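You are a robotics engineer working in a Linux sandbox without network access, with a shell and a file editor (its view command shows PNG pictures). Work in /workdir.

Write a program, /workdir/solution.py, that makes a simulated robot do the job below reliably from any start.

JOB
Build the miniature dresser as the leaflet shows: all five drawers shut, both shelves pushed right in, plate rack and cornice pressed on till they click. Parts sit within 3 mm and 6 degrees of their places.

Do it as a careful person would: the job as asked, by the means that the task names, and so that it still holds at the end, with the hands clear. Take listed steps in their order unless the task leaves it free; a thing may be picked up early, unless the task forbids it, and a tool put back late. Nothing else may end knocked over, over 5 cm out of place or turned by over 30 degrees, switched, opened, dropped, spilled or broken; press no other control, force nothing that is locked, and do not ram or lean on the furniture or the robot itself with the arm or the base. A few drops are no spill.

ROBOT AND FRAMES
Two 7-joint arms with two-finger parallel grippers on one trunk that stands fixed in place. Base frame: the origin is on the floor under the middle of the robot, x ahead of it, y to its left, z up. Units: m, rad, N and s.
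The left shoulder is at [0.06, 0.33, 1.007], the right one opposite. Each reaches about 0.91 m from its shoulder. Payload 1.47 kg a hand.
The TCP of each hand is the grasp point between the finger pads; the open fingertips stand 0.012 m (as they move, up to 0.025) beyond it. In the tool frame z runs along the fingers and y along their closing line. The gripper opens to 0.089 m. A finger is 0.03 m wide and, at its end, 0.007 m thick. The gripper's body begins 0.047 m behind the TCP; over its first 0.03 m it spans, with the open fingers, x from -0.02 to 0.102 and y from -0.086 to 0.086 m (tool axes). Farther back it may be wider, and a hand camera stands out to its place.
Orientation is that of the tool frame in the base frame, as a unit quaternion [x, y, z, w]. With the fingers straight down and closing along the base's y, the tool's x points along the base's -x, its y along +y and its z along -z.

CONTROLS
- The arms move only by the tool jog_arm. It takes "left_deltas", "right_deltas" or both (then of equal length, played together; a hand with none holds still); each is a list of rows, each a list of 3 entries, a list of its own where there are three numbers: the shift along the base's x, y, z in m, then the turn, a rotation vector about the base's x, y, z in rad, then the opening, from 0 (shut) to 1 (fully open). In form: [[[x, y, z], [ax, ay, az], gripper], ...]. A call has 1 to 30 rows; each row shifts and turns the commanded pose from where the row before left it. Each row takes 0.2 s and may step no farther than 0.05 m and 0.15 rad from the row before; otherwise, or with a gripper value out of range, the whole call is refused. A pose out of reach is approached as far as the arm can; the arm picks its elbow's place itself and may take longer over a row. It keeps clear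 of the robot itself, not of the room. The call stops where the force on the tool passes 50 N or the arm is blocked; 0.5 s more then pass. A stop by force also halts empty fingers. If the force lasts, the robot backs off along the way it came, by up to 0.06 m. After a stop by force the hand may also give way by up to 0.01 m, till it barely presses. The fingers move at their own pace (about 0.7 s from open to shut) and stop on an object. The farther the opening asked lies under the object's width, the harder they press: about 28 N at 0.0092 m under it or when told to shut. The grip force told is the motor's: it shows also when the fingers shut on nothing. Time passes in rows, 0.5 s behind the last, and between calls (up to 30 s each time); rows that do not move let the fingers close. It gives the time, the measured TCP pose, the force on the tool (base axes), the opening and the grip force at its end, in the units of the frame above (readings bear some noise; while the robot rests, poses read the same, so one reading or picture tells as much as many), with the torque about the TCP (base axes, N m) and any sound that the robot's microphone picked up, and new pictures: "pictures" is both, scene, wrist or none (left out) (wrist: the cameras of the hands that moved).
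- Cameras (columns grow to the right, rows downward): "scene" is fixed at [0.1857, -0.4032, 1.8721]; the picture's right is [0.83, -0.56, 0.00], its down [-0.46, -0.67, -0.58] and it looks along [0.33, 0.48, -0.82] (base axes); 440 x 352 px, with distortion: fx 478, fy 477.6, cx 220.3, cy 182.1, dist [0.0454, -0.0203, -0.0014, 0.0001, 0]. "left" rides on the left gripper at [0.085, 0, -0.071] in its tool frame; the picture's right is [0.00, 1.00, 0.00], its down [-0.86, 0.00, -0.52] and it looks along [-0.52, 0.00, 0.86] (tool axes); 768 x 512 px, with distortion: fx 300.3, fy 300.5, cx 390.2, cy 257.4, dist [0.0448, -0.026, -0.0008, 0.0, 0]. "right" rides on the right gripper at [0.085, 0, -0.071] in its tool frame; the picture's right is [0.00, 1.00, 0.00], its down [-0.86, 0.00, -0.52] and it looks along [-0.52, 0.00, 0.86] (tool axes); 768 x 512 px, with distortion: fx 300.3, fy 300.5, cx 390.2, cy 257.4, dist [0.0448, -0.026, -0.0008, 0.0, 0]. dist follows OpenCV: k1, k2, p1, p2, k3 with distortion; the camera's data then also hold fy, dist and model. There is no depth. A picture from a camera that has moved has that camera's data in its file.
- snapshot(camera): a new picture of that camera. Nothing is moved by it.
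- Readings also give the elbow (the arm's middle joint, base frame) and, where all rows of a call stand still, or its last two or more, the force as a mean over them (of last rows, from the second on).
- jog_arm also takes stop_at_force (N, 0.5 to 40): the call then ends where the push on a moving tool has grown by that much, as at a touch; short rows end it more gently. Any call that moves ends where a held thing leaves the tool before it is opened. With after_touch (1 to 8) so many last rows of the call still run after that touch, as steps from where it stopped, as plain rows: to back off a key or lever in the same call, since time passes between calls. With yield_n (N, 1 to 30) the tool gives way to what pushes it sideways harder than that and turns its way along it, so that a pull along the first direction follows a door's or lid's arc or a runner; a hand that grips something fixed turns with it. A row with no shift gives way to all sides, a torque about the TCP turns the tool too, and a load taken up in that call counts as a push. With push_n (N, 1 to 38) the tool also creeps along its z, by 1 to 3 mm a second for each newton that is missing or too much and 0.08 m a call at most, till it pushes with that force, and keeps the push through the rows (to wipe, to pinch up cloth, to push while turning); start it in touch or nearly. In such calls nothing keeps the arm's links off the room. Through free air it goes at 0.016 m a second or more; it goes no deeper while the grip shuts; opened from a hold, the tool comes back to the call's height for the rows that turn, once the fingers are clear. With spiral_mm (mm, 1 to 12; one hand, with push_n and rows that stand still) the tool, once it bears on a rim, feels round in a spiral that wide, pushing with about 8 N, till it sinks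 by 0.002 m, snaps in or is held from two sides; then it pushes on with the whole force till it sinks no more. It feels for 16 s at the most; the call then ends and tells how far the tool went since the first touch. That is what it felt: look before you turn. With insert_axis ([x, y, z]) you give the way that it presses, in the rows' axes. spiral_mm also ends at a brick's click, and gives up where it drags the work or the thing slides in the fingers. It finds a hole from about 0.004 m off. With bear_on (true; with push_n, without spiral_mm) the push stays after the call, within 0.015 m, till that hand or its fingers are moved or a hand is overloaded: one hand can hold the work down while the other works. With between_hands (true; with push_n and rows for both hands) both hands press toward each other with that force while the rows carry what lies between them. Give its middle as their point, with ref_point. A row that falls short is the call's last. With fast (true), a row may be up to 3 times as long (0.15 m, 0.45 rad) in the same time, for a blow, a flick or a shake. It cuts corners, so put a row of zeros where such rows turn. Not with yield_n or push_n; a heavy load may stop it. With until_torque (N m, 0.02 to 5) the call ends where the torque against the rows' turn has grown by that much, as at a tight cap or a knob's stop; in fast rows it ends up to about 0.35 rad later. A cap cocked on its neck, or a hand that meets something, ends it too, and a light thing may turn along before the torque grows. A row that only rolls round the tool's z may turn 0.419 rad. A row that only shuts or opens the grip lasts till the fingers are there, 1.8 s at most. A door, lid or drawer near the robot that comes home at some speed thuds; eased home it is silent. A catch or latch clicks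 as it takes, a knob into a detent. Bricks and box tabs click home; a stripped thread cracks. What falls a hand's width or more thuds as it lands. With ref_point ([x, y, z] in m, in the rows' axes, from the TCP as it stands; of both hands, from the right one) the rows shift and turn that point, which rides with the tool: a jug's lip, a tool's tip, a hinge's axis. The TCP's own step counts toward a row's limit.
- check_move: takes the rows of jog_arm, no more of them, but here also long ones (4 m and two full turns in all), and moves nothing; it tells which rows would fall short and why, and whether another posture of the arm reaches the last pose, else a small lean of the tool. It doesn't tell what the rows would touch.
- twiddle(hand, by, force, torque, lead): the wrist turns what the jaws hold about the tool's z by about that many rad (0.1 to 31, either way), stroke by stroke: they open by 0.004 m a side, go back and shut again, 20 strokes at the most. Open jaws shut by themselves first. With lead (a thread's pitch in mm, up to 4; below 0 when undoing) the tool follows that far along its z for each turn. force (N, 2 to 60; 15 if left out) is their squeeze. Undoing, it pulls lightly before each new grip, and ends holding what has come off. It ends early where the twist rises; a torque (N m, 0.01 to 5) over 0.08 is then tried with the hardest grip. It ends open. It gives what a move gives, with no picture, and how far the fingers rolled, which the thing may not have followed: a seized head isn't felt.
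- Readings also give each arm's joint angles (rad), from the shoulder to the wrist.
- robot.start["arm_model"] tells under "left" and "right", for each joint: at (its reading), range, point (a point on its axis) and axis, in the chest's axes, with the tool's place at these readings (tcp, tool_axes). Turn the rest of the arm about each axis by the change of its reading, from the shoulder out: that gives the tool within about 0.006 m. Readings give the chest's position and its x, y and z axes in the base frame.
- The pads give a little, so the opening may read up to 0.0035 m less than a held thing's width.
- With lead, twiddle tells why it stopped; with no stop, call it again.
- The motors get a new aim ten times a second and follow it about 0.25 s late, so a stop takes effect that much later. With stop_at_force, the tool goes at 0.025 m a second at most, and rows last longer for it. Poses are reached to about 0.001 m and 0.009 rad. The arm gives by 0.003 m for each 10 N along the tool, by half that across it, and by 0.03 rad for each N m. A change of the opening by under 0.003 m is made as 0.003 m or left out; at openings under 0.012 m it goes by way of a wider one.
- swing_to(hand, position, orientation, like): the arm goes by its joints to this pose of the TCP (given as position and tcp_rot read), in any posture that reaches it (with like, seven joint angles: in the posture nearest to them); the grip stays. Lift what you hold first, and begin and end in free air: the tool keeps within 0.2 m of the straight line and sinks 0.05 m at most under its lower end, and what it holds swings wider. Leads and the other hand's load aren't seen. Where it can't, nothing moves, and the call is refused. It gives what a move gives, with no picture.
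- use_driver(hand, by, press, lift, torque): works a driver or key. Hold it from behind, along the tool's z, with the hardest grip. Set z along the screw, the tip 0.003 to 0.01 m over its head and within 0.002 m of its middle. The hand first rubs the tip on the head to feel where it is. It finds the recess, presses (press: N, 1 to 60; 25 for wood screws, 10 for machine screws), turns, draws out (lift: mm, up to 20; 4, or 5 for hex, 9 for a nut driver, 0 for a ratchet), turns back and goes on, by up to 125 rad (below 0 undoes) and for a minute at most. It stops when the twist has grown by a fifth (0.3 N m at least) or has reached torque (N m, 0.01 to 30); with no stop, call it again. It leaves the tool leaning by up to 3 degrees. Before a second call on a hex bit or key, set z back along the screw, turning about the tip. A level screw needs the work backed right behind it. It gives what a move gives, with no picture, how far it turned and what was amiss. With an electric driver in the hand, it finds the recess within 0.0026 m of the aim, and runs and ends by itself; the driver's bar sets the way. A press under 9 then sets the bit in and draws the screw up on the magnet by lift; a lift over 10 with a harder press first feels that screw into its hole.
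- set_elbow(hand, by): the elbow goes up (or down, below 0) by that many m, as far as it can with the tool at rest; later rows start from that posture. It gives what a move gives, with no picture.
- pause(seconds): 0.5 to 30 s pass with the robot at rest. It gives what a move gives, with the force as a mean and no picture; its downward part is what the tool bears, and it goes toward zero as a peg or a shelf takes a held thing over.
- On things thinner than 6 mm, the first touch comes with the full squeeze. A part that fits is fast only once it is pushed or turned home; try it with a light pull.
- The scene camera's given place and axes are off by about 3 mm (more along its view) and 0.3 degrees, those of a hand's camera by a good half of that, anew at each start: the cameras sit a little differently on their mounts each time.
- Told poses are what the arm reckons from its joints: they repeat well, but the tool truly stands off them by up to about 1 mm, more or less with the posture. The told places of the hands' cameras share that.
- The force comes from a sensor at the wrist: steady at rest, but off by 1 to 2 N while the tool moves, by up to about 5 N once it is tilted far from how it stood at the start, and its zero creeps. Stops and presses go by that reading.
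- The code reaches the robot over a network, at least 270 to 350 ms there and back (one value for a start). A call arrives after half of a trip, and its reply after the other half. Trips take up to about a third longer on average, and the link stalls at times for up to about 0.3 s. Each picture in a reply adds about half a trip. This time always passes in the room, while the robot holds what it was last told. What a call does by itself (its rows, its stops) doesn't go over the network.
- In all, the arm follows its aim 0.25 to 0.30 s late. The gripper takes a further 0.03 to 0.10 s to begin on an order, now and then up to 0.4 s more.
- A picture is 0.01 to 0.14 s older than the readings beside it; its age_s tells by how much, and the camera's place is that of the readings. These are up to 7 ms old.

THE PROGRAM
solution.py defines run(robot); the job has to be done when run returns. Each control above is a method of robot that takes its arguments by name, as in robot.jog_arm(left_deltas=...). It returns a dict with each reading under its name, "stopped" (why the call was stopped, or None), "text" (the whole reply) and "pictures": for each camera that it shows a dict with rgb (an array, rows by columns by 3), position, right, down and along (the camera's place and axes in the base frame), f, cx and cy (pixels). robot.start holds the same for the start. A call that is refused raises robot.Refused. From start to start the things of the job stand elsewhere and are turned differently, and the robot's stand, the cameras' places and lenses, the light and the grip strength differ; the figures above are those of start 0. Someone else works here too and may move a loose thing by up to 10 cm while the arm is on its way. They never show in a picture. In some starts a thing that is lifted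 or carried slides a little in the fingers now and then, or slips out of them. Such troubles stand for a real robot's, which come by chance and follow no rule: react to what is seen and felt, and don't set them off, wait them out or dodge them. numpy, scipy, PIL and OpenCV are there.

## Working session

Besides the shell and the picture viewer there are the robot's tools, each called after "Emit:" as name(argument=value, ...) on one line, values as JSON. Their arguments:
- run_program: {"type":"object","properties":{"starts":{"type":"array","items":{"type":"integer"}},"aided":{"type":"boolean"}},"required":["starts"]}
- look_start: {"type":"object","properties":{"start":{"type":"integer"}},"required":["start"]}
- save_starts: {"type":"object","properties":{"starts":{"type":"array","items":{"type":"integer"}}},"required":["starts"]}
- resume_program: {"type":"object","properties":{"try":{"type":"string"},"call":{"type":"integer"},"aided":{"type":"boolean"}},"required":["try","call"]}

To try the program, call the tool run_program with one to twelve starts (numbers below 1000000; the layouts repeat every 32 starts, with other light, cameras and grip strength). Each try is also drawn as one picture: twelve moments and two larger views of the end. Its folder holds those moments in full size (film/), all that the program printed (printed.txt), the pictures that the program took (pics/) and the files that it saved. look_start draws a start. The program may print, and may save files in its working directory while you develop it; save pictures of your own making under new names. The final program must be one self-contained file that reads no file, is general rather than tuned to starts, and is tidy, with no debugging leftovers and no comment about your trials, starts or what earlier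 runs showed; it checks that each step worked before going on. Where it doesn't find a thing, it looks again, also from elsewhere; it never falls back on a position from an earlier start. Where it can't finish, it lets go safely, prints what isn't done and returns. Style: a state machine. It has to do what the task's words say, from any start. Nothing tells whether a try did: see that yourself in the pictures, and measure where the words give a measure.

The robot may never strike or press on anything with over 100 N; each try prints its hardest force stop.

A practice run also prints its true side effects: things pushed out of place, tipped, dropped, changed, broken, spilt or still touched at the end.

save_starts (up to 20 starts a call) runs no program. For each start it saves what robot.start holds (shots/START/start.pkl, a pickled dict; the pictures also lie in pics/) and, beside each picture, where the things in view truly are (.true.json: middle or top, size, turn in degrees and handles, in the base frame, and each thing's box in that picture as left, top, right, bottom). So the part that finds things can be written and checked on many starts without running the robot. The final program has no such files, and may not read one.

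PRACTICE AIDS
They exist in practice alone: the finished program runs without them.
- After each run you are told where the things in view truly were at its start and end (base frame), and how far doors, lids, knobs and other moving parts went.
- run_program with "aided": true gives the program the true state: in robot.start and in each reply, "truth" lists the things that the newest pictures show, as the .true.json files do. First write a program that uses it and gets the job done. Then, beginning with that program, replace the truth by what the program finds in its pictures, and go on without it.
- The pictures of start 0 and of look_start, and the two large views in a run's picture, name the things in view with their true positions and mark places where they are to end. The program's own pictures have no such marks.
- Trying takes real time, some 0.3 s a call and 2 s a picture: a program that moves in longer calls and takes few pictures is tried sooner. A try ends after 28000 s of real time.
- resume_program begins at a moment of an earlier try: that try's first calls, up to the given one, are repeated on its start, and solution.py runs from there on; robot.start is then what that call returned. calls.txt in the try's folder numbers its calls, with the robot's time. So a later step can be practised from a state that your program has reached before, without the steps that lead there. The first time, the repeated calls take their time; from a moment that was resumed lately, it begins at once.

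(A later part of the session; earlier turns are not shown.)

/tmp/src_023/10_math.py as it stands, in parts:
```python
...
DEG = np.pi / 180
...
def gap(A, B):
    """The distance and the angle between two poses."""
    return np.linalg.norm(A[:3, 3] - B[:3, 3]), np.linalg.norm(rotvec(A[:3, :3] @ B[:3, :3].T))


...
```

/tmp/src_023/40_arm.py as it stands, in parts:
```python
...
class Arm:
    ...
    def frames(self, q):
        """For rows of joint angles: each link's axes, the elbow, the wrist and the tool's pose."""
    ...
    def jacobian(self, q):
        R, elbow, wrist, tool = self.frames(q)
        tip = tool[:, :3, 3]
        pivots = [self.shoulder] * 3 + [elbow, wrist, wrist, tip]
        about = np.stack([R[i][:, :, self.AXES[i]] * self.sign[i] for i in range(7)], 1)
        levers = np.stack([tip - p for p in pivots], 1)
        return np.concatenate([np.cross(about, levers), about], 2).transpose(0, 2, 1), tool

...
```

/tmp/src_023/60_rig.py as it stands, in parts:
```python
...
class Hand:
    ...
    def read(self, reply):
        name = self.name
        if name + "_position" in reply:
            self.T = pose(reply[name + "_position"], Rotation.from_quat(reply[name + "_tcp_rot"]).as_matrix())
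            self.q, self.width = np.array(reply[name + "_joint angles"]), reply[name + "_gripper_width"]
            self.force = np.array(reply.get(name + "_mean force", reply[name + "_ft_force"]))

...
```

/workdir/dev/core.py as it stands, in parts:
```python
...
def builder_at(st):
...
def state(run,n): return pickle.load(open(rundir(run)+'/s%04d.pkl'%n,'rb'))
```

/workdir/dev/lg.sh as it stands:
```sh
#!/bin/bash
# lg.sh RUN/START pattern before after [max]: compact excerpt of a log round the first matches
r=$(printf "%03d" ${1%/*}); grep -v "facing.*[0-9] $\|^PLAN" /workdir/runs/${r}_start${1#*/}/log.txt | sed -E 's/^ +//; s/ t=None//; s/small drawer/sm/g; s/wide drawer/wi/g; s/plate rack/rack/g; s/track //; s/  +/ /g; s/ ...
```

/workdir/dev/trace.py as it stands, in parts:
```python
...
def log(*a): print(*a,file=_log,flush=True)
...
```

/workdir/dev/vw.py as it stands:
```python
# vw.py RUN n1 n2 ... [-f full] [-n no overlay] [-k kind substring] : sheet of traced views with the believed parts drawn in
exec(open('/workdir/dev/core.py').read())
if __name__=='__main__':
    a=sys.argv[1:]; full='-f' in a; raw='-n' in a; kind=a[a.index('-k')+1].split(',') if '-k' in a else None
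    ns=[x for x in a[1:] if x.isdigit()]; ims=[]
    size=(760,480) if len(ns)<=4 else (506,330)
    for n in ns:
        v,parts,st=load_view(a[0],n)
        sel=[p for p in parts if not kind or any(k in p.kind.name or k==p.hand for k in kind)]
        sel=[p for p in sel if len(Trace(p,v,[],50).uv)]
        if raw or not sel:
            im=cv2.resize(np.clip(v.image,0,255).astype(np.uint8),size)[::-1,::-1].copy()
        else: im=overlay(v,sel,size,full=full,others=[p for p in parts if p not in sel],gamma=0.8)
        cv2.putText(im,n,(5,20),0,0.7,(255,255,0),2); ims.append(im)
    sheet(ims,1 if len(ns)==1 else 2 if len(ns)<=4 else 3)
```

```bash
cd /workdir; cat > /tmp/t.py <<'EOF'
exec(open('/workdir/dev/core.py').read())
import re
st=state('23/12',486); w=builder_at(st)
for f in sorted(glob.glob('runs/023_start*/log.txt')):
    last=None
    for l in open(f):
        if l.strip().startswith('refused'):
            h=w.hands[l.split()[1]=='right']; a,b,o=[np.array(eval(x)) for x in re.findall(r'\[[^\]]*\]',l)[:3]]
            line=np.linspace(a,b,21); T=h.arm.frames(line)[3]; P=T[:,:3,3]
            stray=np.linalg.norm(P-np.linspace(P[0],P[-1],21),axis=1).max()
            J=h.arm.jacobian(line)[0]*np.array([3,3,3,1,1,1])[:,None]; sv=np.linalg.svd(J,compute_uv=False)[:,-1]
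            print(f[9:16],h.name[0],P[0].round(2),P[-1].round(2),'zmin %.3f'%P[:,2].min(),'stray %.2f'%stray,'toolz',T[[0,10,20],2,2].round(2),'toolx.z',T[[0,10,20],2,0].round(2),'turn %.0f'%(gap(T[0],T[-1])[1]/DEG),'sv %.2f %.2f'%(sv.min(),sv[-1]))
EOF
python3 /tmp/t.py; W=200 dev/lg.sh 23/19 "TROUBLE the dresser isn" 22 75 1
```

```text
start12 r [ 0.69 -0.3   0.86] [ 0.84 -0.2   0.98] zmin 0.860 stray 0.05 toolz [-0.8  -0.51 -0.49] toolx.z [-0.26 -0.25 -0.01] turn 48 sv 0.11 0.22
start12 r [ 0.69 -0.3   0.86] [ 0.84 -0.2   0.97] zmin 0.860 stray 0.05 toolz [-0.8  -0.52 -0.51] toolx.z [-0.26 -0.25 -0.01] turn 48 sv 0.11 0.21
start12 r [ 0.69 -0.3   0.86] [ 0.84 -0.2   0.97] zmin 0.860 stray 0.05 toolz [-0.8  -0.52 -0.51] toolx.z [-0.26 -0.25 -0.01] turn 48 sv 0.11 0.21
start12 r [ 0.69 -0.3   0.89] [ 0.84 -0.19  1.01] zmin 0.890 stray 0.05 toolz [-0.8  -0.48 -0.46] toolx.z [-0.25 -0.24  0.01] turn 49 sv 0.10 0.20
start15 r [ 0.66 -0.11  0.81] [ 0.73 -0.07  0.93] zmin 0.807 stray 0.10 toolz [-1.   -0.71 -0.58] toolx.z [ 0.02  0.67 -0.19] turn 155 sv 0.05 0.05
start15 r [ 0.66 -0.11  0.81] [ 0.8  -0.11  0.94] zmin 0.807 stray 0.05 toolz [-1.   -0.83 -0.58] toolx.z [0.02 0.54 0.66] turn 130 sv 0.18 0.18
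start15 r [ 0.79 -0.16  0.92] [ 0.73 -0.15  0.92] zmin 0.915 stray 0.03 toolz [-0.66 -0.55 -0.63] toolx.z [ 0.67  0.23 -0.43] turn 116 sv 0.05 0.06
start15 r [ 0.79 -0.16  0.95] [ 0.74 -0.08  0.95] zmin 0.947 stray 0.03 toolz [-0.66 -0.54 -0.57] toolx.z [ 0.68  0.42 -0.09] turn 92 sv 0.05 0.05
start19 l [0.62 0.2  0.85] [0.54 0.18 0.89] zmin 0.850 stray 0.06 toolz [-0.71 -0.77 -0.94] toolx.z [-0.7  -0.64 -0.34] turn 55 sv 0.06 0.31
start19 l [0.62 0.2  0.85] [0.53 0.33 0.85] zmin 0.850 stray 0.01 toolz [-0.71 -0.67 -0.68] toolx.z [-0.7  -0.25  0.51] turn 130 sv 0.14 0.14
start19 l [0.62 0.2  0.85] [0.67 0.36 0.87] zmin 0.850 stray 0.02 toolz [-0.71 -0.7  -0.74] toolx.z [-0.7  -0.68 -0.5 ] turn 35 sv 0.08 0.13
start19 l [0.62 0.2  0.88] [0.5  0.24 0.92] zmin 0.881 stray 0.06 toolz [-0.71 -0.73 -0.92] toolx.z [-0.7  -0.66 -0.34] turn 30 sv 0.04 0.20
start19 l [0.62 0.2  0.91] [ 0.64 -0.12  1.02] zmin 0.911 stray 0.02 toolz [-0.71 -0.74 -0.58] toolx.z [-0.7   0.42  0.2 ] turn 133 sv 0.16 0.16
start19 l [0.62 0.2  0.94] [ 0.65 -0.02  0.93] zmin 0.928 stray 0.01 toolz [-0.7  -0.82 -0.81] toolx.z [-0.7   0.54 -0.53] turn 58 sv 0.20 0.24
start19 l [0.62 0.2  0.97] [ 0.57 -0.06  0.89] zmin 0.889 stray 0.03 toolz [-0.71 -0.89 -0.93] toolx.z [-0.7   0.29 -0.15] turn 116 sv 0.21 0.35
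start19 l [0.62 0.2  1.  ] [0.7  0.3  0.81] zmin 0.815 stray 0.04 toolz [-0.71 -0.9  -1.  ] toolx.z [-0.7   0.26  0.  ] turn 67 sv 0.23 0.28
start20 l [0.64 0.19 1.  ] [0.53 0.14 0.82] zmin 0.822 stray 0.03 toolz [-0.65 -0.76 -0.65] toolx.z [0.57 0.26 0.03] turn 37 sv 0.06 0.23
start22 l [ 0.54 -0.11  0.85] [ 0.53 -0.11  0.89] zmin 0.850 stray 0.02 toolz [-0.7  -0.61 -0.44] toolx.z [-0.32 -0.27 -0.28] turn 22 sv 0.00 0.17
start25 l [0.83 0.1  0.98] [0.64 0.33 0.98] zmin 0.979 stray 0.06 toolz [-0.5  -0.5  -0.67] toolx.z [-0.24 -0.39 -0.29] turn 73 sv 0.03 0.25
start25 l [0.83 0.1  0.98] [0.69 0.37 1.  ] zmin 0.979 stray 0.08 toolz [-0.5  -0.47 -0.76] toolx.z [-0.24 -0.71 -0.64] turn 113 sv 0.02 0.21
start25 l [0.83 0.1  0.98] [0.55 0.25 0.84] zmin 0.838 stray 0.08 toolz [-0.5  -0.65 -0.96] toolx.z [-0.24 -0.43 -0.2 ] turn 76 sv 0.01 0.30
start25 l [0.83 0.1  0.98] [0.56 0.27 0.86] zmin 0.856 stray 0.06 toolz [-0.5  -0.65 -0.91] toolx.z [-0.24 -0.45 -0.2 ] turn 72 sv 0.02 0.27
start25 l [0.63 0.06 1.02] [0.52 0.1  0.93] zmin 0.935 stray 0.02 toolz [0.21 0.45 0.49] toolx.z [ 0.26 -0.29 -0.67] turn 64 sv 0.33 0.33
start25 l [0.63 0.21 0.96] [0.52 0.11 0.95] zmin 0.946 stray 0.01 toolz [0.26 0.37 0.48] toolx.z [ 0.41 -0.13 -0.61] turn 72 sv 0.31 0.31
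move base r c0.7 pick 1,51,4.71,3.14 g[ 0. 0. 83.] o67 table (0.575 0.080 0.731 y-115 t0) o67
v16 base [0.1 0.7 0.1|0.1 -0.2 -0.1] r1.21
closed 50.8 (51.0..51.0) [-0.35 0.02 0.29]
v17 base right [0.5 0.2 -0.7|0 -0.3 0] r1.25
DELIVER left wi call 57 cpu 91
move base r c0.1 pick - g[-0. -0. 83.] o61 table (0.575 0.080 0.731 y-115 t0) o67
v18 base right [0 -0.1 0|-0.1 0 0] r1.24
v19 base [0.2 -0.2 0.4|-0.1 -0.2 0] r1.20
FETCH left wi call 65 cpu 93
move wi l c5.5 pick 0,58,4.97,3.14 g[ 0. -4. 33.] o74 slot left 21 o74
v20 wi [-0.1 -1.6 -0.4|0 0 0] r1.20
v20 sm [-0.3 -0.9 0.1|-0.1 0 -0.2] r1.17
closed 57.5 (57.7..57.7) [-0.63 0.4 0.03]
v21 wi left [0 0.5 -0.6|-0.4 -0.1 0] r1.15
DELIVER left wi call 74 cpu 99
move wi l c2.8 pick - g[ 0. -5. 34.] o68 slot left 21 o74
v22 wi left [0.1 -0.4 0.1|-0.2 0 0] r1.19
v22 base [-0.2 0.2 -0.8|0 0.1 0.1] r1.16
measure v22 [-1.0 -71.2 20.9|0.1 0.2 0.1] left 71.2 aside 21.1 ang 0.3 dresser [-0.2 0.3 -0.8|0 0.1 0.1]
tips right c2.7 [-0.5 -0.29 -0.82] [-12.55 8.3 92.74]
v23 base FAILED [0 0 0|0 0 0] r0.12 TRUTH off 78mm yaw 0 tilt 0
LOSE base (0.575 0.080 0.730 y-115 t0) v 23
TROUBLE the dresser isn't where it was call 82 v 23
RECOVER left wi call 82 cpu 103
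SURVEY left wi call 82 cpu 103
found [('base', '(0.541 0.010 0.766 y-115 t0)', 188)]
DELIVER left wi call 87 cpu 108
move wi l c3.7 pick - g[ 0. -5. 34.] o68 table (0.548 0.282 0.731 y-45 t0) o74
v26 wi left [0 0.1 0|0 0 0] r1.11
v27 wi [0.1 -0.4 -0.2|0 0 0.2] r1.18
v27 sm [0 1.0 -0.3|0.1 0 0.1] r1.20
v27 wi [0.7 -1.3 -0.4|0 0 0.3] r1.17
FETCH left wi call 94 cpu 109
move base l c0.7 pick 1,51,4.71,3.14 g[ 0. 0. 83.] o67 table (0.575 0.100 0.731 y-125 t0) o67
v28 base [0.5 0.9 -0.5|-0.1 -0.3 0.2] r1.18
v28 rack [-0.7 -1.0 0.3|0 0.2 0] r1.12
closed 50.8 (51.0..51.0) [-0.36 0.16 0.05]
v29 base left [0 0.1 -0.4|0 -0.3 0] r1.24
DELIVER left wi call 104 cpu 117
move base l c0.1 pick - g[ 0. -0. 83.] o61 table (0.575 0.100 0.731 y-125 t0) o67
call 105 jog_arm STOP stopped in row 7 (left hand): the held thing left the tool; the commanded pose is now the measured one [] {} [([-0.3, 0.2, 0.2], 0.0), ([-0.3, -0.2, -0.3], 88.8)]
LOSE base (0.575 0.100 0.771 y-125 t0) v 29
TROUBLE the base has slipped out of the left hand call 105 v 29
RECOVER left wi call 105 t=291.3 cpu 117
SURVEY left wi call 105 t=291.3 cpu 117
found [('base', '(0.524 0.121 0.755 y-137 t87)', 360)]
FETCH left wi call 113 cpu 127
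move base l c5.7 pick 2,70,4.71,0 g[-72. 13. 35.] o86 -> r 1,51,4.71,0 g[ 0. 0. 80.] at [ 0.57 -0.14 0.83] table (0.575 0.100 0.731 y-125 t0) o67
v32 base [-0.2 -0.3 -0.3|-0.1 0 0.3] r1.19
closed 69.9 (70.0..70.0) [-0.12 0.12 0.07]
v33 base left [-0.2 0.1 -0.3|0 0.1 0.2] r0.90
DELIVER left wi call 123 cpu 142
move base l c1.0 pick - g[-72. 13. 35.] o80 -> r 1,51,4.71,0 g[ 0. 0. 80.] at [ 0.57 -0.14 0.83] table (0.575 0.100 0.731 y-125 t0) o67
v34 base left [-0.1 -0.1 0|0 0 0] r0.86
v35 base left [-0.2 -0.2 1.0|0 0 -0.4] r1.23
closed 50.8 (51.0..51.0) [-0.35 -0.99 -0.1 ]
v36 base right [-0.5 0 -0.6|0 0.3 0.1] r1.22
DELIVER left wi call 137 cpu 150
move base r c0.7 pick - g[ 0. -0. 80.] o61 table (0.575 0.100 0.731 y-125 t0) o67
v37 base right [0.1 -0.1 -0.1|-0.1 -0.1 -0.1] r1.20
v38 base [-0.4 -0.3 0.1|-0.1 0.3 0.3] r1.16
FETCH left wi call 147 cpu 152
move wi l c5.6 pick 0,58,4.97,3.14 g[ 0. -4. 33.] o74 slot left 21 o74
v39 wi [-0.2 -0.1 0|0 0 0] r1.16
v39 sm [0.2 0 -0.3|0.1 0 0] r1.19
v39 wi [0.2 -0.4 -0.1|0 0 0] r1.17
closed 57.5 (57.7..57.7) [ 0.38 -0.29 0.75]
v40 wi left [0.1 0.6 0.4|-0.3 -0.1 0] r1.06
DELIVER left wi call 157 cpu 159
move wi l c2.8 pick - g[-0. -5. 33.] o68 slot left 21 o74
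TROUBLE the robot refused a move (it found no way there; nothing moved) call 159 v 40
refused left [0.39, 0.31, -0.15, 2.16, -1.71, 0.3, -1.17] [0.66, 0.44, -0.6, 1.76, -2.55, -0.77, -1.01] [0.84, -0.61, -0.39, 2.1, -0.22, 1.62, -2.63] armgap [50. 50. 50. 50. 50. 50. 50. 50. 50.] handg
RECOVER left wi call 159 t=433.7 cpu 161
DELIVER left wi call 159 t=433.7 cpu 161
move wi l c2.7 pick - g[-0. -5. 33.] o68 slot left 21 o74
TROUBLE the robot refused a move (it found no way there; nothing moved) call 159 v 40
refused left [0.39, 0.31, -0.15, 2.16, -1.71, 0.3, -1.17] [0.25, 0.04, -0.28, 2.45, -2.73, 0.18, -2.66] [0.84, -0.61, -0.39, 2.1, -0.22, 1.62, -2.63] armgap [50. 50. 50. 50. 50. 50. 50. 50. 50.] handg
RECOVER left wi call 159 t=433.7 cpu 163
DELIVER left wi call 159 t=433.7 cpu 163
move wi l c2.7 pick - g[-0. -5. 33.] o68 slot left 21 o74
TROUBLE the robot refused a move (it found no way there; nothing moved) call 159 v 40
refused left [0.39, 0.31, -0.15, 2.16, -1.71, 0.3, -1.17] [0.46, 0.53, -0.69, 1.81, -2.26, -0.24, -1.32] [0.84, -0.61, -0.39, 2.1, -0.22, 1.62, -2.63] armgap [50. 50. 50. 50. 50. 50. 50. 50. 50.] hand
RECOVER left wi call 159 t=433.7 cpu 165
DELIVER left wi call 160 t=440.1 cpu 165
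move wi l c2.7 pick - g[-0. -5. 33.] o68 slot left 21 o74
TROUBLE the robot refused a move (it found no way there; nothing moved) call 160 v 40
refused left [0.38, 0.24, -0.14, 2.18, -1.57, 0.3, -1.33] [0.87, 0.19, -0.88, 2.03, -2.66, -0.67, -0.22] [0.84, -0.61, -0.39, 2.1, -0.22, 1.62, -2.63] armgap [50. 50. 50. 50. 50. 50. 50. 50. 50.] hand
RECOVER left wi call 160 t=440.1 cpu 167
DELIVER left wi call 161 t=444.8 cpu 167
move wi l c4.6 pick - g[-0. -5. 33.] o68 table (0.583 007 0.731 y-135 t0) o64
TROUBLE the robot refused a move (it found no way there; nothing moved) call 161 v 40
refused left [0.37, 0.17, -0.13, 2.2, -1.42, 0.31, -1.49] [0.8, 0.43, -0.13, 1.8, 0.15, 04, 1.25] [0.84, -0.61, -0.39, 2.1, -0.22, 1.62, -2.63] armgap [50. 50. 50. 50. 50. 50. 50. 50. 50.] handgap [80
RECOVER left wi call 161 t=444.8 cpu 168
DELIVER left wi call 162 t=447.9 cpu 168
move wi l c4.6 pick - g[-0. -5. 33.] o68 table (0.583 007 0.731 y-135 t0) o64
TROUBLE the robot refused a move (it found no way there; nothing moved) call 162 v 40
refused left [0.36, 0.1, -0.11, 2.21, -1.27, 0.34, -1.65] [0.78, 0.44, -0.25, 1.86, 0.32, 0.24, 2.49] [0.84, -0.61, -0.39, 2.1, -0.22, 1.62, -2.63] armgap [50. 50. 50. 50. 50. 50. 50. 50. 50.] handgap
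RECOVER left wi call 162 t=447.9 cpu 169
```

```bash
cd /workdir; W=190 dev/lg.sh 23/24 "^ORIENT" 0 140 1 | grep -v "^v[0-9]* \(sm\|wi\|shelf\|rack\)" | awk 'NR<=48 || NR>100'; tail -22 runs/023_start24/log.txt | cut -c1-200
```

```text
ORIENT None call 0 t=0 cpu 0
SURVEY None call 0 t=0 cpu 1
facing wi 0 -> 390 TURNED
facing sm 0 -> 520 TURNED
found [('wi', '(0.584 0.320 0.743 y-89 t0)', 390), ('base', '(0.628 0.048 0.765 y90 t0)', 343), ('wi', '(0.594 0.222 0.743 y20 t0)', 360), ('sm', '(0.694 0.282 0.738 y-176 t0)', 360), ('shel
FETCH left wi call 17 cpu 43
move cornice NONE
FETCH left wi call 17 cpu 47
move cornice r c7.5 pick 1,34,4.45,3.14 g[16. -3. 27.] o50 -> l 2,19,1.57,3.14 g[-31. -21. 4.] at [ 0.56 -0.16 0.88] table (0.593 0.413 0.744 y-45 t90) o35
v8 cornice [-0.2 0.6 1.4|0 -0.1 -0.1] r1.25
v8 base [0.6 -1.0 1.0|0 0.1 0] r1.20
v9 cornice [1.0 -0.7 0.7|0.1 -0.1 0.3] r1.06
v9 base [-1.3 0.7 0.1|-0.3 0.2 0] r1.22
FETCH left wi call 24 cpu 58
move cornice r c7.4 pick 1,34,4.45,3.14 g[16. -3. 27.] o50 -> l 2,19,1.57,3.14 g[-31. -21. 4.] at [0.62 0.03 0.87] table (0.593 0.413 0.744 y-45 t90) o35
v10 cornice [-0.7 0.7 1.4|0 -0.1 -0.3] r1.25
v10 base [1.1 -0.6 0.8|0 0.1 0] r1.19
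closed 34.1 (34.0..34.0) [-0.26 07 0.54]
v11 cornice right [-0.7 0.1 0.7|0.1 0 -0.1] r1.17
DELIVER left wi call 34 cpu 66
move cornice NONE
touch 6 False moved 40 short 0.8 [-0.2 -0.1 0. ]
LOSE cornice (0.544 018 0.737 y-101 t0) v 11
SURVEY left wi call 37 t=128.4 cpu 66
found [('cornice', '(0.541 017 0.739 y-101 t0)', 89)]
FETCH left wi call 45 cpu 71
move cornice NONE
FETCH left wi call 45 cpu 73
move cornice r c7.3 pick 1,34,4.45,3.14 g[16. -3. 27.] o50 -> l 2,19,1.57,3.14 g[-31. -21. 4.] at [ 0.62 07 0.86] table (0.593 0.413 0.744 y-45 t90) o35
v14 cornice [0.1 0.6 1.4|0 -0.1 0.2] r1.25
v14 base [0 -0.2 1.0|-0.1 0.1 0] r1.21
v15 cornice [0.7 -0.7 -0.1|0.1 -0.1 0.2] r1.04
v15 base [-0.9 0.7 -0.7|-0.2 0.1 -0.1] r1.20
FETCH left wi call 51 cpu 82
move cornice r c7.4 pick 1,34,4.45,3.14 g[16. -3. 27.] o50 -> l 2,19,1.57,3.14 g[-31. -21. 4.] at [ 0.56 -0.16 0.88] table (0.593 0.413 0.744 y-45 t90) o35
v16 cornice [-0.6 0.9 1.3|0 -0.1 -0.3] r1.25
v16 base [0.7 -0.9 0.9|-0.1 0 0.1] r1.20
closed 34.1 (34.0..34.0) [-0.25 0.11 0.3 ]
v17 cornice right [-0.2 0.1 0.6|0.1 -0.1 -0.2] r1.24
DELIVER left wi call 60 cpu 88
move cornice NONE
touch 6 False moved 40.3 short 0.2 [-0.2 0.2 0. ]
LOSE cornice (0.545 018 0.737 y-101 t0) v 17
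SURVEY left wi call 63 t=210.6 cpu 88
found [('cornice', '(0.547 017 0.730 y78 t8)', 66)]
FETCH left wi call 69 cpu 92
move cornice NONE
FETCH left wi call 69 cpu 93
v34 cornice [0.4 0.8 1.4|0 -0.1 0.1] r1.25
v34 base [0.2 -0.2 1.0|-0.1 0.1 0] r1.21
v35 cornice [0.4 -1.3 -0.1|0.1 -0.1 0.2] r1.05
v35 base [-0.7 1.2 -0.7|-0.3 0.1 0] r1.20
FETCH left wi call 129 cpu 158
move cornice r c7.4 pick 1,34,4.45,3.14 g[16. -3. 27.] o50 -> l 2,19,1.57,3.14 g[-31. -21. 4.] at [ 0.56 -0.16 0.88] table (0.593 0.413 0.744 y-45 t90) o35
v36 cornice [-0.4 1.1 1.7|0.1 -0.1 -0.2] r1.25
v36 base [0.6 -0.9 1.1|0 0.1 0.1] r1.21
closed 34.1 (34.0..34.0) [0.14 0.12 0.17]
v37 cornice right [-0.2 0 0.1|0 -0.2 0.2] r1.25
DELIVER left wi call 138 cpu 164
move cornice NONE
touch 6 False moved 39.6 short 1.1 [ 0.2 0.1 -0.3]
LOSE cornice (0.545 018 0.737 y-101 t0) v 37
SURVEY left wi call 141 t=459.2 cpu 164
found [('cornice', '(0.542 016 0.739 y-102 t0)', 74)]
FETCH left wi call 147 cpu 168
move cornice NONE
FETCH left wi call 147 cpu 171
move cornice r c7.3 pick 1,34,4.45,3.14 g[16. -3. 27.] o50 -> l 2,19,1.57,3.14 g[-31. -21. 4.] at [ 0.62 07 0.86] table (0.593 0.413 0.744 y-45 t90) o35
v40 cornice [0.4 0.8 1.4|0 -0.1 0.1] r1.25
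v40 base [0.1 -0.3 0.9|0 0.1 0] r1.22
v41 cornice [0.5 -1.2 0|0.1 -0.1 0.3] r1.05
v41 base [-0.6 0.9 -0.7|-0.3 0.1 0] r1.20
FETCH left wi call 153 cpu 182
move cornice r c7.4 pick 1,34,4.45,3.14 g[16. -3. 27.] o50 -> l 2,19,1.57,3.14 g[-31. -21. 4.] at [ 0.56 -0.16 0.88] table (0.593 0.413 0.744 y-45 t90) o35
v42 cornice [-0.4 0.9 1.5|0 -0.1 -0.2] r1.26
v42 base [0.7 -0.7 1.0|0 0.1 0] r1.20
closed 34.1 (34.0..34.0) [ 0.09 05 02]
v43 cornice right [0.2 0.1 0.4|0 -0.4 0] r1.25
DELIVER left wi call 162 cpu 189
move cornice NONE
touch 6 False moved 40.5 short 0.6 [-0.1 0.2 -0.4]
LOSE cornice (0.545 018 0.737 y-102 t1) v 43
SURVEY left wi call 165 t=539.2 cpu 190
    facing cornice 0 -> 62 
    found [('cornice', '(0.548 -0.017 0.731 y77 t8)', 62)]
PLAN left wide drawer call 227 t=None cpu 248
FETCH left wide drawer call 227 t=None cpu 248
    move cornice NONE
PLAN left wide drawer call 227 t=None cpu 251
FETCH left wide drawer call 227 t=None cpu 251
    move cornice r c9.3 pick 1,34,4.71,0 g[-44.  -3.  31.] o50 -> l 2,19,1.83,0 g[  6. -21.   4.] at [ 0.61 -0.14  0.9 ] table (0.593 0.413 0.744 y-45 t90) o35
    track v61 cornice   [-1.5 4.1 11.4|7.2 -1.1 0.5] r1.25 TRUTH off 2mm yaw 180 tilt 1
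    facing cornice 62 -> 62 
    track v61 shelf   [-0.3 0.5 1.3|1.2 0.2 -0.3] r1.20
PLAN left wide drawer call 230 t=None cpu 256
FETCH left wide drawer call 230 t=None cpu 256
    move cornice r c7.1 pick 1,34,4.97,0 g[-38.  -3.  27.] o50 -> l 2,19,1.83,0 g[  6. -21.   4.] at [ 0.6  -0.08  0.89] table (0.593 0.413 0.744 y-45 t90) o35
    track v62 cornice   [0.1 -0.4 1.4|0.0 0.1 -0.0] r1.25 TRUTH off 2mm yaw 180 tilt 0
    facing cornice 62 -> 62 
    track v62 base   [0.2 -0.5 0.8|0.0 0.1 -0.1] r1.19
    track v63 cornice   [-0.4 1.5 -0.2|-0.1 0.1 0.2] r0.90 TRUTH off 1mm yaw -180 tilt 0
    facing cornice 62 -> 30 TURNED
    track v63 base   [-0.8 1.3 -0.8|-0.2 0.1 0.1] r1.19
    track v63 shelf   [0.6 -0.2 -1.3|-1.6 -0.2 0.4] r0.97
GIVE_UP left wide drawer call 235 t=None cpu 266
```

```bash
cd /workdir; W=190 dev/lg.sh 23/14 "^ORIENT" 0 400 1 | grep -v "^v[0-9]* \(sm\|wi\|shelf\|rack\)" | head -75;  tail -12 runs/023_start14/log.txt | cut -c1-200
```

```text
ORIENT None call 0 t=0 cpu 0
SURVEY None call 0 t=0 cpu 1
found [('base', '(0.700 0.114 0.764 y-172 t0)', 256), ('wi', '(0.665 0.250 0.743 y33 t0)', 360), ('sm', '(0.756 0.267 0.738 y-132 t0)', 360), ('wi', '(0.595 0.410 0.743 y-55 t0)', 360), ('sm
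FETCH left wi call 17 cpu 34
move cornice NONE
FETCH left wi call 17 cpu 42
move cornice r c10.8 pick 1,34,4.45,0 g[ 5. -3. 27.] o50 -> l 2,19,1.83,0 g[-46. -27. 4.] at [ 0.63 -0.16 0.88] table (0.714 0.048 0.743 y-180 t90) o25
v8 cornice [0.1 0.1 1.4|0 0 0] r1.26
v9 cornice [0.3 0.3 1.4|0.1 0 0] r1.07
v9 base [-0.9 0 1.5|0 0.2 -0.1] r1.19
FETCH left wi call 25 cpu 59
move cornice r c10.6 pick 1,34,4.45,0 g[ 5. -3. 27.] o50 -> l 2,19,1.83,0 g[-46. -27. 4.] at [ 0.63 -0.16 0.88] table (0.714 0.048 0.743 y-180 t90) o25
v10 cornice [-0.4 -0.5 1.2|0 0 0.1] r1.26
closed 34.0 (34.0..34.0) [-0.29 0.31 0.08]
v11 cornice right [-0.1 0 0.2|-0.1 0 0] r1.21
DELIVER left wi call 34 cpu 73
move cornice NONE
touch 6 False moved 39.9 short 0.3 [-0.2 -0.1 -0.2]
LOSE cornice (0.569 0.030 0.737 y-91 t0) v 11
SURVEY left wi call 37 t=125.0 cpu 77
found [('cornice', '(0.566 0.030 0.739 y-91 t0)', 116)]
FETCH left wi call 42 cpu 80
move cornice NONE
FETCH left wi call 42 cpu 87
move cornice r c10.5 pick 1,34,4.45,0 g[ 5. -3. 27.] o50 -> l 2,19,1.83,0 g[-46. -27. 4.] at [ 0.63 -0.16 0.88] table (0.714 0.048 0.743 y-180 t90) o25
v14 cornice [-0.4 -0.2 1.2|0 0 0.1] r1.27
v15 cornice [0.3 0.4 1.5|0.1 0 0] r1.08
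FETCH left wi call 48 cpu 101
move cornice r c10.6 pick 1,34,4.45,0 g[ 5. -3. 27.] o50 -> l 2,19,1.83,0 g[-46. -27. 4.] at [ 0.63 -0.16 0.88] table (0.714 0.048 0.743 y-180 t90) o25
v16 cornice [-0.2 -0.6 1.4|0 0 0] r1.26
closed 34.0 (34.0..34.0) [ 0.1 0.19 02]
v17 cornice right [0.2 -0.1 0.1|0 0.2 0.1] r1.22
DELIVER left wi call 57 cpu 111
move cornice NONE
touch 6 False moved 39.6 short 0.4 [-0.1 0. -0.5]
LOSE cornice (0.568 0.029 0.737 y-91 t0) v 17
SURVEY left wi call 60 t=200.4 cpu 114
found [('cornice', '(0.565 0.029 0.739 y-91 t0)', 111)]
FETCH left wi call 66 cpu 117
move cornice NONE
FETCH left wi call 66 cpu 122
move cornice r c10.5 pick 1,34,4.45,0 g[ 5. -3. 27.] o50 -> l 2,19,1.83,0 g[-46. -27. 4.] at [ 0.63 -0.16 0.88] table (0.714 0.048 0.743 y-180 t90) o25
v20 cornice [-0.2 -0.1 1.4|0 0 0] r1.27
v21 cornice [0.2 0.2 1.4|0.1 0 0] r1.09
FETCH left wi call 72 cpu 135
move cornice r c10.6 pick 1,34,4.45,0 g[ 5. -3. 27.] o50 -> l 2,19,1.83,0 g[-46. -27. 4.] at [ 0.63 -0.16 0.88] table (0.714 0.048 0.743 y-180 t90) o25
v22 cornice [-0.4 -0.3 1.3|0 0 0] r1.26
closed 34.0 (34.0..34.0) [0.09 0.22 0.08]
v23 cornice right [-0.1 0 0.1|0 -0.2 0.3] r1.23
DELIVER left wi call 81 cpu 145
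move cornice NONE
touch 6 False moved 39.9 short 0.8 [ 0. 0.1 -0.1]
LOSE cornice (0.567 0.030 0.736 y-90 t0) v 23
SURVEY left wi call 84 t=271.2 cpu 147
found [('cornice', '(0.564 0.029 0.739 y-90 t0)', 114)]
FETCH left wi call 90 cpu 149
move cornice NONE
FETCH left wi call 90 cpu 155
move cornice r c10.5 pick 1,34,4.45,0 g[ 5. -3. 27.] o50 -> l 2,19,1.83,0 g[-46. -27. 4.] at [ 0.63 -0.16 0.88] table (0.714 0.048 0.743 y-180 t90) o25
v26 cornice [-0.6 -0.3 1.5|0 0 0.1] r1.27
v27 cornice [0.4 0.3 1.6|0.1 0 0] r1.10
FETCH left wi call 96 cpu 167
move cornice r c10.6 pick 1,34,4.45,0 g[ 5. -3. 27.] o50 -> l 2,19,1.83,0 g[-46. -27. 4.] at [ 0.63 -0.16 0.88] table (0.714 0.048 0.743 y-180 t90) o25
v28 cornice [-0.4 -0.4 1.5|0 0 0] r1.26
closed 34.0 (34.0..34.0) [05 0.13 0. ]
v29 cornice right [-0.4 0 0.5|0 -0.2 -0.1] r1.22
DELIVER left wi call 105 cpu 177
move cornice NONE
touch 6 False moved 39.7 short 0.6 [-0.2 0.1 -0.4]
LOSE cornice (0.567 0.031 0.737 y-90 t0) v 29
SURVEY left wi call 108 t=343.3 cpu 180
found [('cornice', '(0.564 0.030 0.739 y-90 t0)', 109)]
FETCH left wi call 113 cpu 183
move cornice NONE
FETCH left wi call 113 cpu 189
PLAN left wide drawer call 273 t=None cpu 344
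FETCH left wide drawer call 273 t=None cpu 344
    move base l c0.5 pick 1,51,4.71,3.14 g[ 0.  0. 83.] o67 table (0.650 0.140 0.729 y-125 t0) o67
    track v73 base   [0.1 0.1 0.1|-0.1 -0.2 -0.0] r1.20
    closed 50.8 (51.0..51.0) [-0.71 -0.22 -0.18]
    track v74 base left  [0.0 0.2 0.6|0.0 -0.2 0.1] r1.24
DELIVER left wide drawer call 281 t=None cpu 351
    move base l c0.0 pick - g[ 0. -0. 82.] o61 table (0.650 0.140 0.729 y-125 t0) o67
    track v75 base left  [-0.0 -0.0 -0.0|-0.0 0.0 -0.0] r1.24
    track v76 base   [0.3 0.2 -0.6|-0.1 -0.0 -0.2] r1.19
PLAN left wide drawer call 288 t=None cpu 352
GIVE_UP left wide drawer call 288 t=None cpu 352
```

```bash
cd /workdir; W=210 dev/lg.sh 23/15 "shelf has slipped" 14 32 1; python3 dev/vw.py 23/15 114 115 116 117 -f
```

```text
touch 6 False moved 194.1 short 0.7 [-0.3 0.7 1.9]
LOSE shelf (0.818 -0.175 0.777 y21 t48) v 73
SURVEY lower shelf call 351 t=885.5 cpu 235
found [('shelf', '(0.831 -0.164 0.735 y16 t0)', 360)]
FETCH lower shelf call 356 cpu 240
move shelf r c1.6 pick 1,24,4.71,3.14 g[-11. 12. 22.] o40 -> l 2,11,1.57,3.14 g[ 31. -19. 6.] at [ 0.58 -0.15 0.88] slot left 0 o27
v76 shelf [0.7 0.1 0.8|1.2 -0.6 0] r1.23
v76 cornice [0.1 -0.7 -0.8|2.0 0.1 0] r1.19
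closed 24.4 (24.3..24.3) [02 -0.94 0.08]
v77 shelf right [0.2 0 -1.2|0 0.7 -0.1] r1.17
DELIVER lower shelf call 365 cpu 251
move shelf r c1.2 pick - g[-11. 12. 23.] o34 -> l 2,11,1.57,3.14 g[ 31. -19. 6.] at [ 0.58 -0.15 0.88] slot left 0 o27
call 367 swing_to STOP stopped (right hand): the held thing left the tool; the commanded pose is now the measured one [] {} [([-0.8, -1.5, -0.1], 88.8), ([0.2, -1.1, -0.1], 0.0)]
LOSE shelf (0.579 094 0.795 y-140 t15) v 77
TROUBLE the shelf has slipped out of the right hand call 367 v 77
RECOVER lower shelf call 367 t=937.0 cpu 255
SURVEY lower shelf call 367 t=937.0 cpu 255
found [('shelf', '(0.562 -0.116 0.738 y-88 t157)', 74)]
FETCH lower shelf call 372 cpu 270
move shelf r c6.4 pick 1,3,4.97,3.14 g[-39. 2. 32.] o9 -> l 2,11,1.57,3.14 g[ 21. -19. 6.] at [ 0.59 -0.14 0.91] slot left 0 o27
v80 shelf [0.5 0 1.4|0 0 -0.1] r1.26
closed 2.8 (3.0..3.0) [ 0.04 -1.27 0.16]
v81 shelf right [-0.7 -0.3 1.9|0.1 0.2 -0.1] r1.23
DELIVER lower shelf call 381 cpu 275
move shelf r c0.9 pick - g[-38. 2. 30.] o13 -> l 2,11,1.57,3.14 g[ 21. -19. 6.] at [ 0.59 -0.14 0.9 ] slot left 0 o27
v82 shelf right [0.3 0.2 -0.8|-0.1 0.3 -0.1] r1.21
v83 shelf right [-1.5 0.4 1.2|0 -0.1 0] r1.17
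closed 10.8 (11.0..11.0) [-0.71 -1.61 1.63]
v84 shelf left [-0.3 0.2 0|0 0.2 0.7] r1.10
DELIVER lower shelf call 394 cpu 280
move shelf l c0.1 pick - g[ 21. -19. 6.] o21 slot left 0 o27
v85 shelf left [-1.4 0.8 -0.1|0 -0.1 0.2] r1.07 TRUTH off 4mm yaw -2 tilt -2
v85 base [-2.8 1.8 1.0|0 0.4 0.4] r0.99
measure v85 [-1.3 -51.6 -1.7|-0.4 -0.4 -0.1] left 51.8 aside 2.6 ang 0.6 dresser [-2.6 1.5 1.3|0.4 0.5 0.4]
tips right c1.0 [-0.26 0. -0.97] [ -7.64 9.5 179.59]
v86 base [1.2 -2.5 -1.2|-0.8 -0.4 -0.3] r1.19
closed 28.0 (28.0..28.0) [ 0.52 -1.24 09]
bear 4 right calls 1 df [0.98 1.34 2.89] moved [-0.3 -0.3 0.1] aim [-0.57 -0.23 -2.78]
v87 shelf left [0.6 -1.7 0.1|0 0 0.6] r1.07
v87 base [-0.6 2.4 0.9|0.6 0.3 0.3] r1.05
tie v88 base True [ 0.33 -0.27 0.39]
v88 shelf left [0.4 -1.7 -0.1|-0.1 -0.2 0.8] r1.17
measure v88 [0.7 -36.4 -0.9|-0.5 -0.5 0.9] left 37.3 aside 1.7 ang 1.1 dresser [-0.6 2.3 0.9|0.5 0.3 0.3]
v89 shelf left [0 0 0.1|0 0 0] r1.09
v89 base [0.2 0.3 -0.3|-0.1 0 0] r1.05
tie v90 base True [ 0.7 -0.66 0.04]
v90 shelf left [-0.1 0.2 -0.4|0 0 0] r1.17
```

View /workdir/dev/v/a.png

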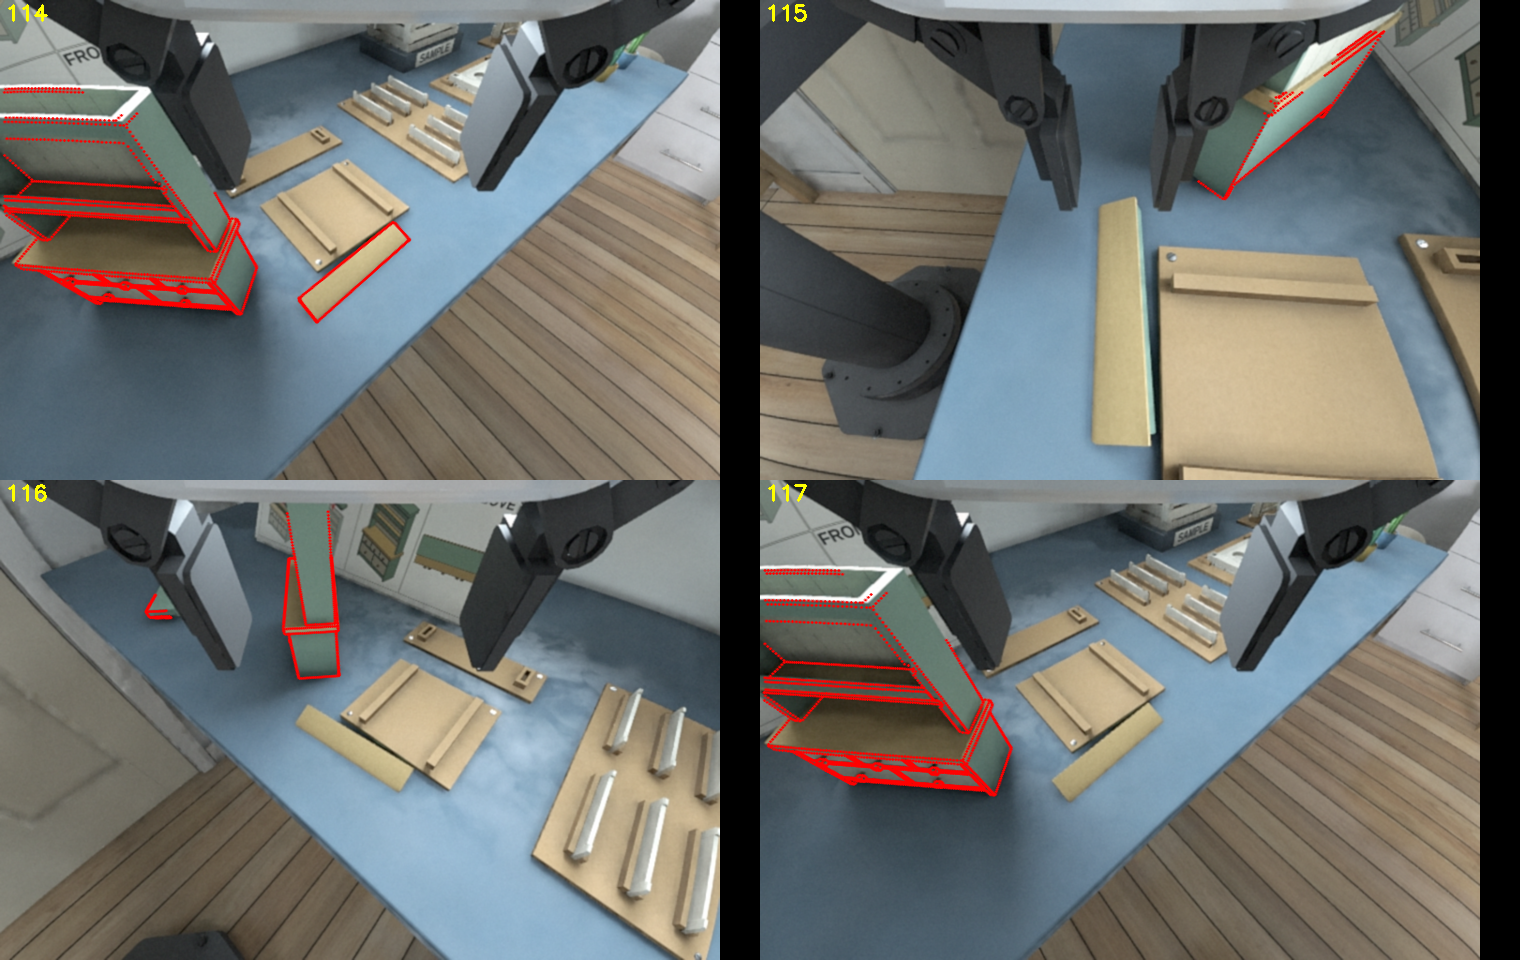

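```bash
cd /workdir; W=170 dev/lg.sh 23/15 "^FETCH upper" 0 42 1 | grep -v "^tie\|base"; echo ......; W=170 dev/lg.sh 23/15 "v73" 24 2 1 | grep -v refused;  echo ......; W=170 dev/lg.sh 23/19 "wi has slipped" 12 50 1 | grep -v "^v[0-9]* \(sm\|base\|rack\)"
```

```text
FETCH upper shelf call 427 cpu 300
move shelf NONE
FETCH upper shelf call 427 cpu 304
move cornice l c2.6 pick 1,34,4.71,0 g[-44. -3. 31.] o50 table (0.597 0.274 0.735 y-135 t0) o50
v94 cornice [-0.1 0 2.0|0 0 0] r1.25
v94 shelf [-11.2 -0.4 5.8|0.6 7.9 0.1] r0.79 TRUTH off 22mm yaw -0 tilt -1
v95 cornice [0.3 0.1 1.5|-0.1 0 0] r1.13
v95 shelf [-21.5 4.5 1.7|2.1 -2.3 -3.4] r0.85 TRUTH off 6mm yaw -0 tilt -3
FETCH upper shelf call 438 cpu 315
move cornice l c1.3 pick 1,34,4.71,0 g[ 0. -3. 28.] o50 table (0.597 0.274 0.735 y-135 t0) o50
v96 cornice [-0.1 0 1.8|0 0.1 0] r1.22
v96 shelf [-1.2 2.7 -0.2|-2.7 -3.1 -0.3] r1.20 TRUTH off 4mm yaw 0 tilt -0
closed 34.0 (34.0..34.0) [-1.27 -2.02 0.12]
v97 cornice left [-0.3 -0.1 2.0|0 0 -0.1] r1.24
DELIVER upper shelf call 448 cpu 321
move cornice l c1.0 pick - g[ 0. -3. 26.] o44 table (0.597 0.274 0.735 y-135 t0) o50
v98 cornice left [0 0 -0.2|0 0 0] r1.17
relax left 1 [-1.2 -1.4 0.6]
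v99 cornice [-0.1 -0.1 -0.1|0 0.1 -0.1] r1.21
FETCH upper shelf call 457 cpu 323
move shelf NONE
LOSE shelf (0.567 083 0.739 y-85 t158) v 99
TROUBLE no hand can take the shelf call 457 v 99
RECOVER upper shelf call 457 cpu 324
SURVEY upper shelf call 457 cpu 324
found [('shelf', '(0.556 085 0.733 y93 t161)', 10)]
FETCH upper shelf call 465 cpu 331
move shelf NONE
LOSE shelf (0.542 085 0.734 y93 t161) v 101
TROUBLE no hand can take the shelf call 465 v 101
RECOVER upper shelf call 465 cpu 332
SURVEY upper shelf call 465 cpu 332
found [('shelf', '(0.555 085 0.735 y93 t160)', 10)]
FETCH upper shelf call 471 cpu 340
move shelf r c5.4 pick 1,24,1.31,0 g[-50. 12. -21.] o30 -> l 2,11,1.57,3.14 g[ -0. -19. 6.] at [0.6 0.17 0.83] slot left 6 o21
v104 shelf [1.9 0.9 1.4|-4.3 2.0 0] r1.19
facing shelf 10 -> 29 TURNED
FETCH upper shelf call 474 cpu 346
move shelf NONE
LOSE shelf (0.565 082 0.745 y-87 t156) v 104
TROUBLE no hand can take the shelf call 474 v 104
RECOVER upper shelf call 474 cpu 347
SURVEY upper shelf call 474 cpu 347
......
tie v66 rack True [-0.69 1.18 -0.23]
v66 base [-1.4 -1.4 -0.3|-0.2 0.3 0.2] r1.13
measure v66 [-1.0 1.0 52.8|-0.3 -0.2 -0.3] left 53.1 aside 1.7 ang 0.5 dresser [-0.9 -1.6 -0.4|-0.2 0.2 0.2]
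v67 rack left [0.2 -0.2 0.1|0 0 0] r1.15
tie v68 rack True [-0.5 0.88 0.09]
v68 base [-0.1 0.1 -0.4|-0.1 -0.1 0] r1.10
measure v68 [-0.2 -0.3 11.9|-0.3 -0.1 0.1] left 12.0 aside 0.5 ang 0.3 dresser [0.2 -0.1 -0.3|0 -0.1 0]
touch 6 False moved 6.4 short 1.5 [-1.2 -1.1 3. ]
v69 rack left [0.1 -0.4 0.1|-0.2 0 0] r1.13
tie v70 rack True [-0.39 0.49 0.7 ]
v70 base [-1.0 0.3 -0.2|-0.2 0 0.1] r1.10
measure v70 [-0.2 -0.2 1.6|-0.1 0.1 0] left 1.7 aside 0.3 ang 0.1 dresser [-0.6 -0.1 0.1|-0.1 0 0]
lead_in True [[-1.2, -1.1, 3.0], [-0.2, -0.2, -0.3]]
call 322 jog_arm ['heard: snap'] {'heard': 'snap'} [([-0.1, -3.0, 22.1], 28.0), ([-0.3, 0.0, -0.3], 88.3)]
bear 29 left calls 3 df [ 1.1 -1.9 19.1] moved [ 0.02 -0.38 -1.54] aim [ -4.17 1.84 -17.5 ]
relax left 1 [-1.7 -2.6 1.8]
CHECK rack call 325 t=780.1 cpu 189
v71 base [0.4 0.8 1.4|0.1 -0.3 -0.3] r1.04
gauge v71 rack 1.0
FETCH lower shelf call 329 cpu 192
move shelf r c1.6 pick 1,24,4.71,3.14 g[-11. 12. 22.] o40 -> l 2,11,1.57,3.14 g[ 31. -19. 6.] at [ 0.58 -0.15 0.88] slot left 0 o27
v72 shelf [-0.1 0.8 0.9|0.5 -0.7 -0.2] r1.23
v72 shelf [0 0.4 -0.4|-0.9 -0.2 0] r1.17
closed 24.4 (24.3..24.3) [-0.18 -0.71 0.53]
v73 shelf right [0.4 0 -1.3|0 0.6 -0.2] r1.17
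DELIVER lower shelf call 342 cpu 206
move shelf r c1.0 pick - g[-11. 12. 23.] o34 -> l 2,11,1.57,3.14 g[ 31. -19. 6.] at [ 0.58 -0.15 0.88] slot left 0 o27
......
found []
SURVEY left wi call 173 cpu 181
found [('wi', '(0.607 -0.385 0.763 y-176 t132)', 16)]
FETCH left wi call 190 cpu 227
move wi l c5.6 pick 0,58,4.97,3.14 g[ 0. -4. 33.] o74 slot left 21 o74
v50 wi [-0.2 0.5 -0.5|0 0 -0.2] r1.10
closed 57.5 (57.7..57.7) [07 -0.46 0.34]
v51 wi left [0.1 0.2 -0.6|0 -0.1 0] r1.11
DELIVER left wi call 200 cpu 230
move wi l c2.8 pick - g[-0. -4. 34.] o68 slot left 21 o74
call 201 jog_arm STOP stopped in row 10 (left hand): the held thing left the tool; the commanded pose is now the measured one [] {} [([-0.5, -0.3, 0.2], 12.4), ([-0.2, 0.
LOSE wi (0.517 0.179 0.767 y-125 t0) v 51
TROUBLE the wi has slipped out of the left hand call 201 v 51
RECOVER left wi call 201 t=593.8 cpu 231
SURVEY left wi call 201 t=593.8 cpu 231
facing wi 0 -> 260 TURNED
found [('wi', '(0.544 0.224 0.744 y-116 t0)', 260)]
FETCH left wi call 207 cpu 233
move base l c0.8 pick 1,51,4.45,0 g[ 3. 0. 79.] o67 table (0.575 0.080 0.731 y-115 t0) o67
v54 wi [-1.0 0.9 -0.7|0 0 0] r1.26
FETCH left wi call 210 cpu 239
move base l c0.5 pick 1,51,4.45,0 g[ 3. 0. 79.] o67 table (0.575 0.080 0.731 y-115 t0) o67
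v55 wi [0 0 -0.9|0 0 0] r1.26
closed 50.8 (51.0..51.0) [ 0.12 -0.44 0.5 ]
DELIVER left wi call 218 cpu 248
move base l c0 pick - g[ 2. -0. 79.] o61 table (0.575 0.080 0.731 y-115 t0) o67
FETCH left wi call 225 cpu 249
move wi l c5.1 pick 0,58,4.97,3.14 g[ 0. -4. 33.] o74 slot left 21 o74
v59 wi [0.6 -0.6 -0.8|0 0 0] r1.15
closed 57.5 (57.7..57.7) [05 -0.36 0.1 ]
v60 wi left [0.1 0.3 -0.7|-0.4 0 0] r1.16
DELIVER left wi call 235 cpu 257
move wi l c2.6 pick - g[-0. -5. 34.] o68 slot left 21 o74
v61 wi left [0 -0.3 0.1|-0.2 0 0] r1.15
measure v61 [0.3 -71.1 21.2|-0.5 0.1 -0.2] left 71.2 aside 20.9 ang 0.6 dresser [-0.1 -0.1 -1.3|0 0.1 -0.2]
tips right c2.2 [-0.5 -0.29 -0.82] [-12.55 8.3 92.74]
bear 9 right calls 2 df [-0.9 -0.8 7.6] moved [-0.2 -0.5 -0.5] aim [-1.16 -0.67 -6.36]
v63 wi left [0 -0.1 0|0.2 0 0] r1.14
measure v63 [-1.4 -50.2 0.1|0.2 0.1 -0.3] left 50.5 aside 1.2 ang 0.4 dresser [1.3 -0.5 -0.8|-0.3 -0.1 0.3]
touch 10 False moved 7.8 short 0.5 [-0.1 -0.1 -0.4]
v64 wi left [0 0 0|0 -0.1 0] r1.17
measure v64 [0.7 -37.9 0.5|0.2 0 0.5] left 38.2 aside 0.8 ang 0.5 dresser [0 0.1 0.1|0 0 -0.2]
touch 14 False moved 17.8 short 0.4 [-0.3 -0.4 -0.1]
lead_in True [[-0.3, -0.4, -0.1], [-0.7, -0.7, 7.4]]
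relax right 1 [0.1 0.4 0.3]
SEAT left wi call 255 t=715.6 cpu 262
tips left c1.0 [ 0. 0.71 -0.71] [-30.75 -49.36 37.32]
touch 14 False moved 30.2 short 0.1 [-0.8 -0.5 0.2]
CHECK left wi call 262 t=730.3 cpu 263
gauge v66 left wi -0.2
```

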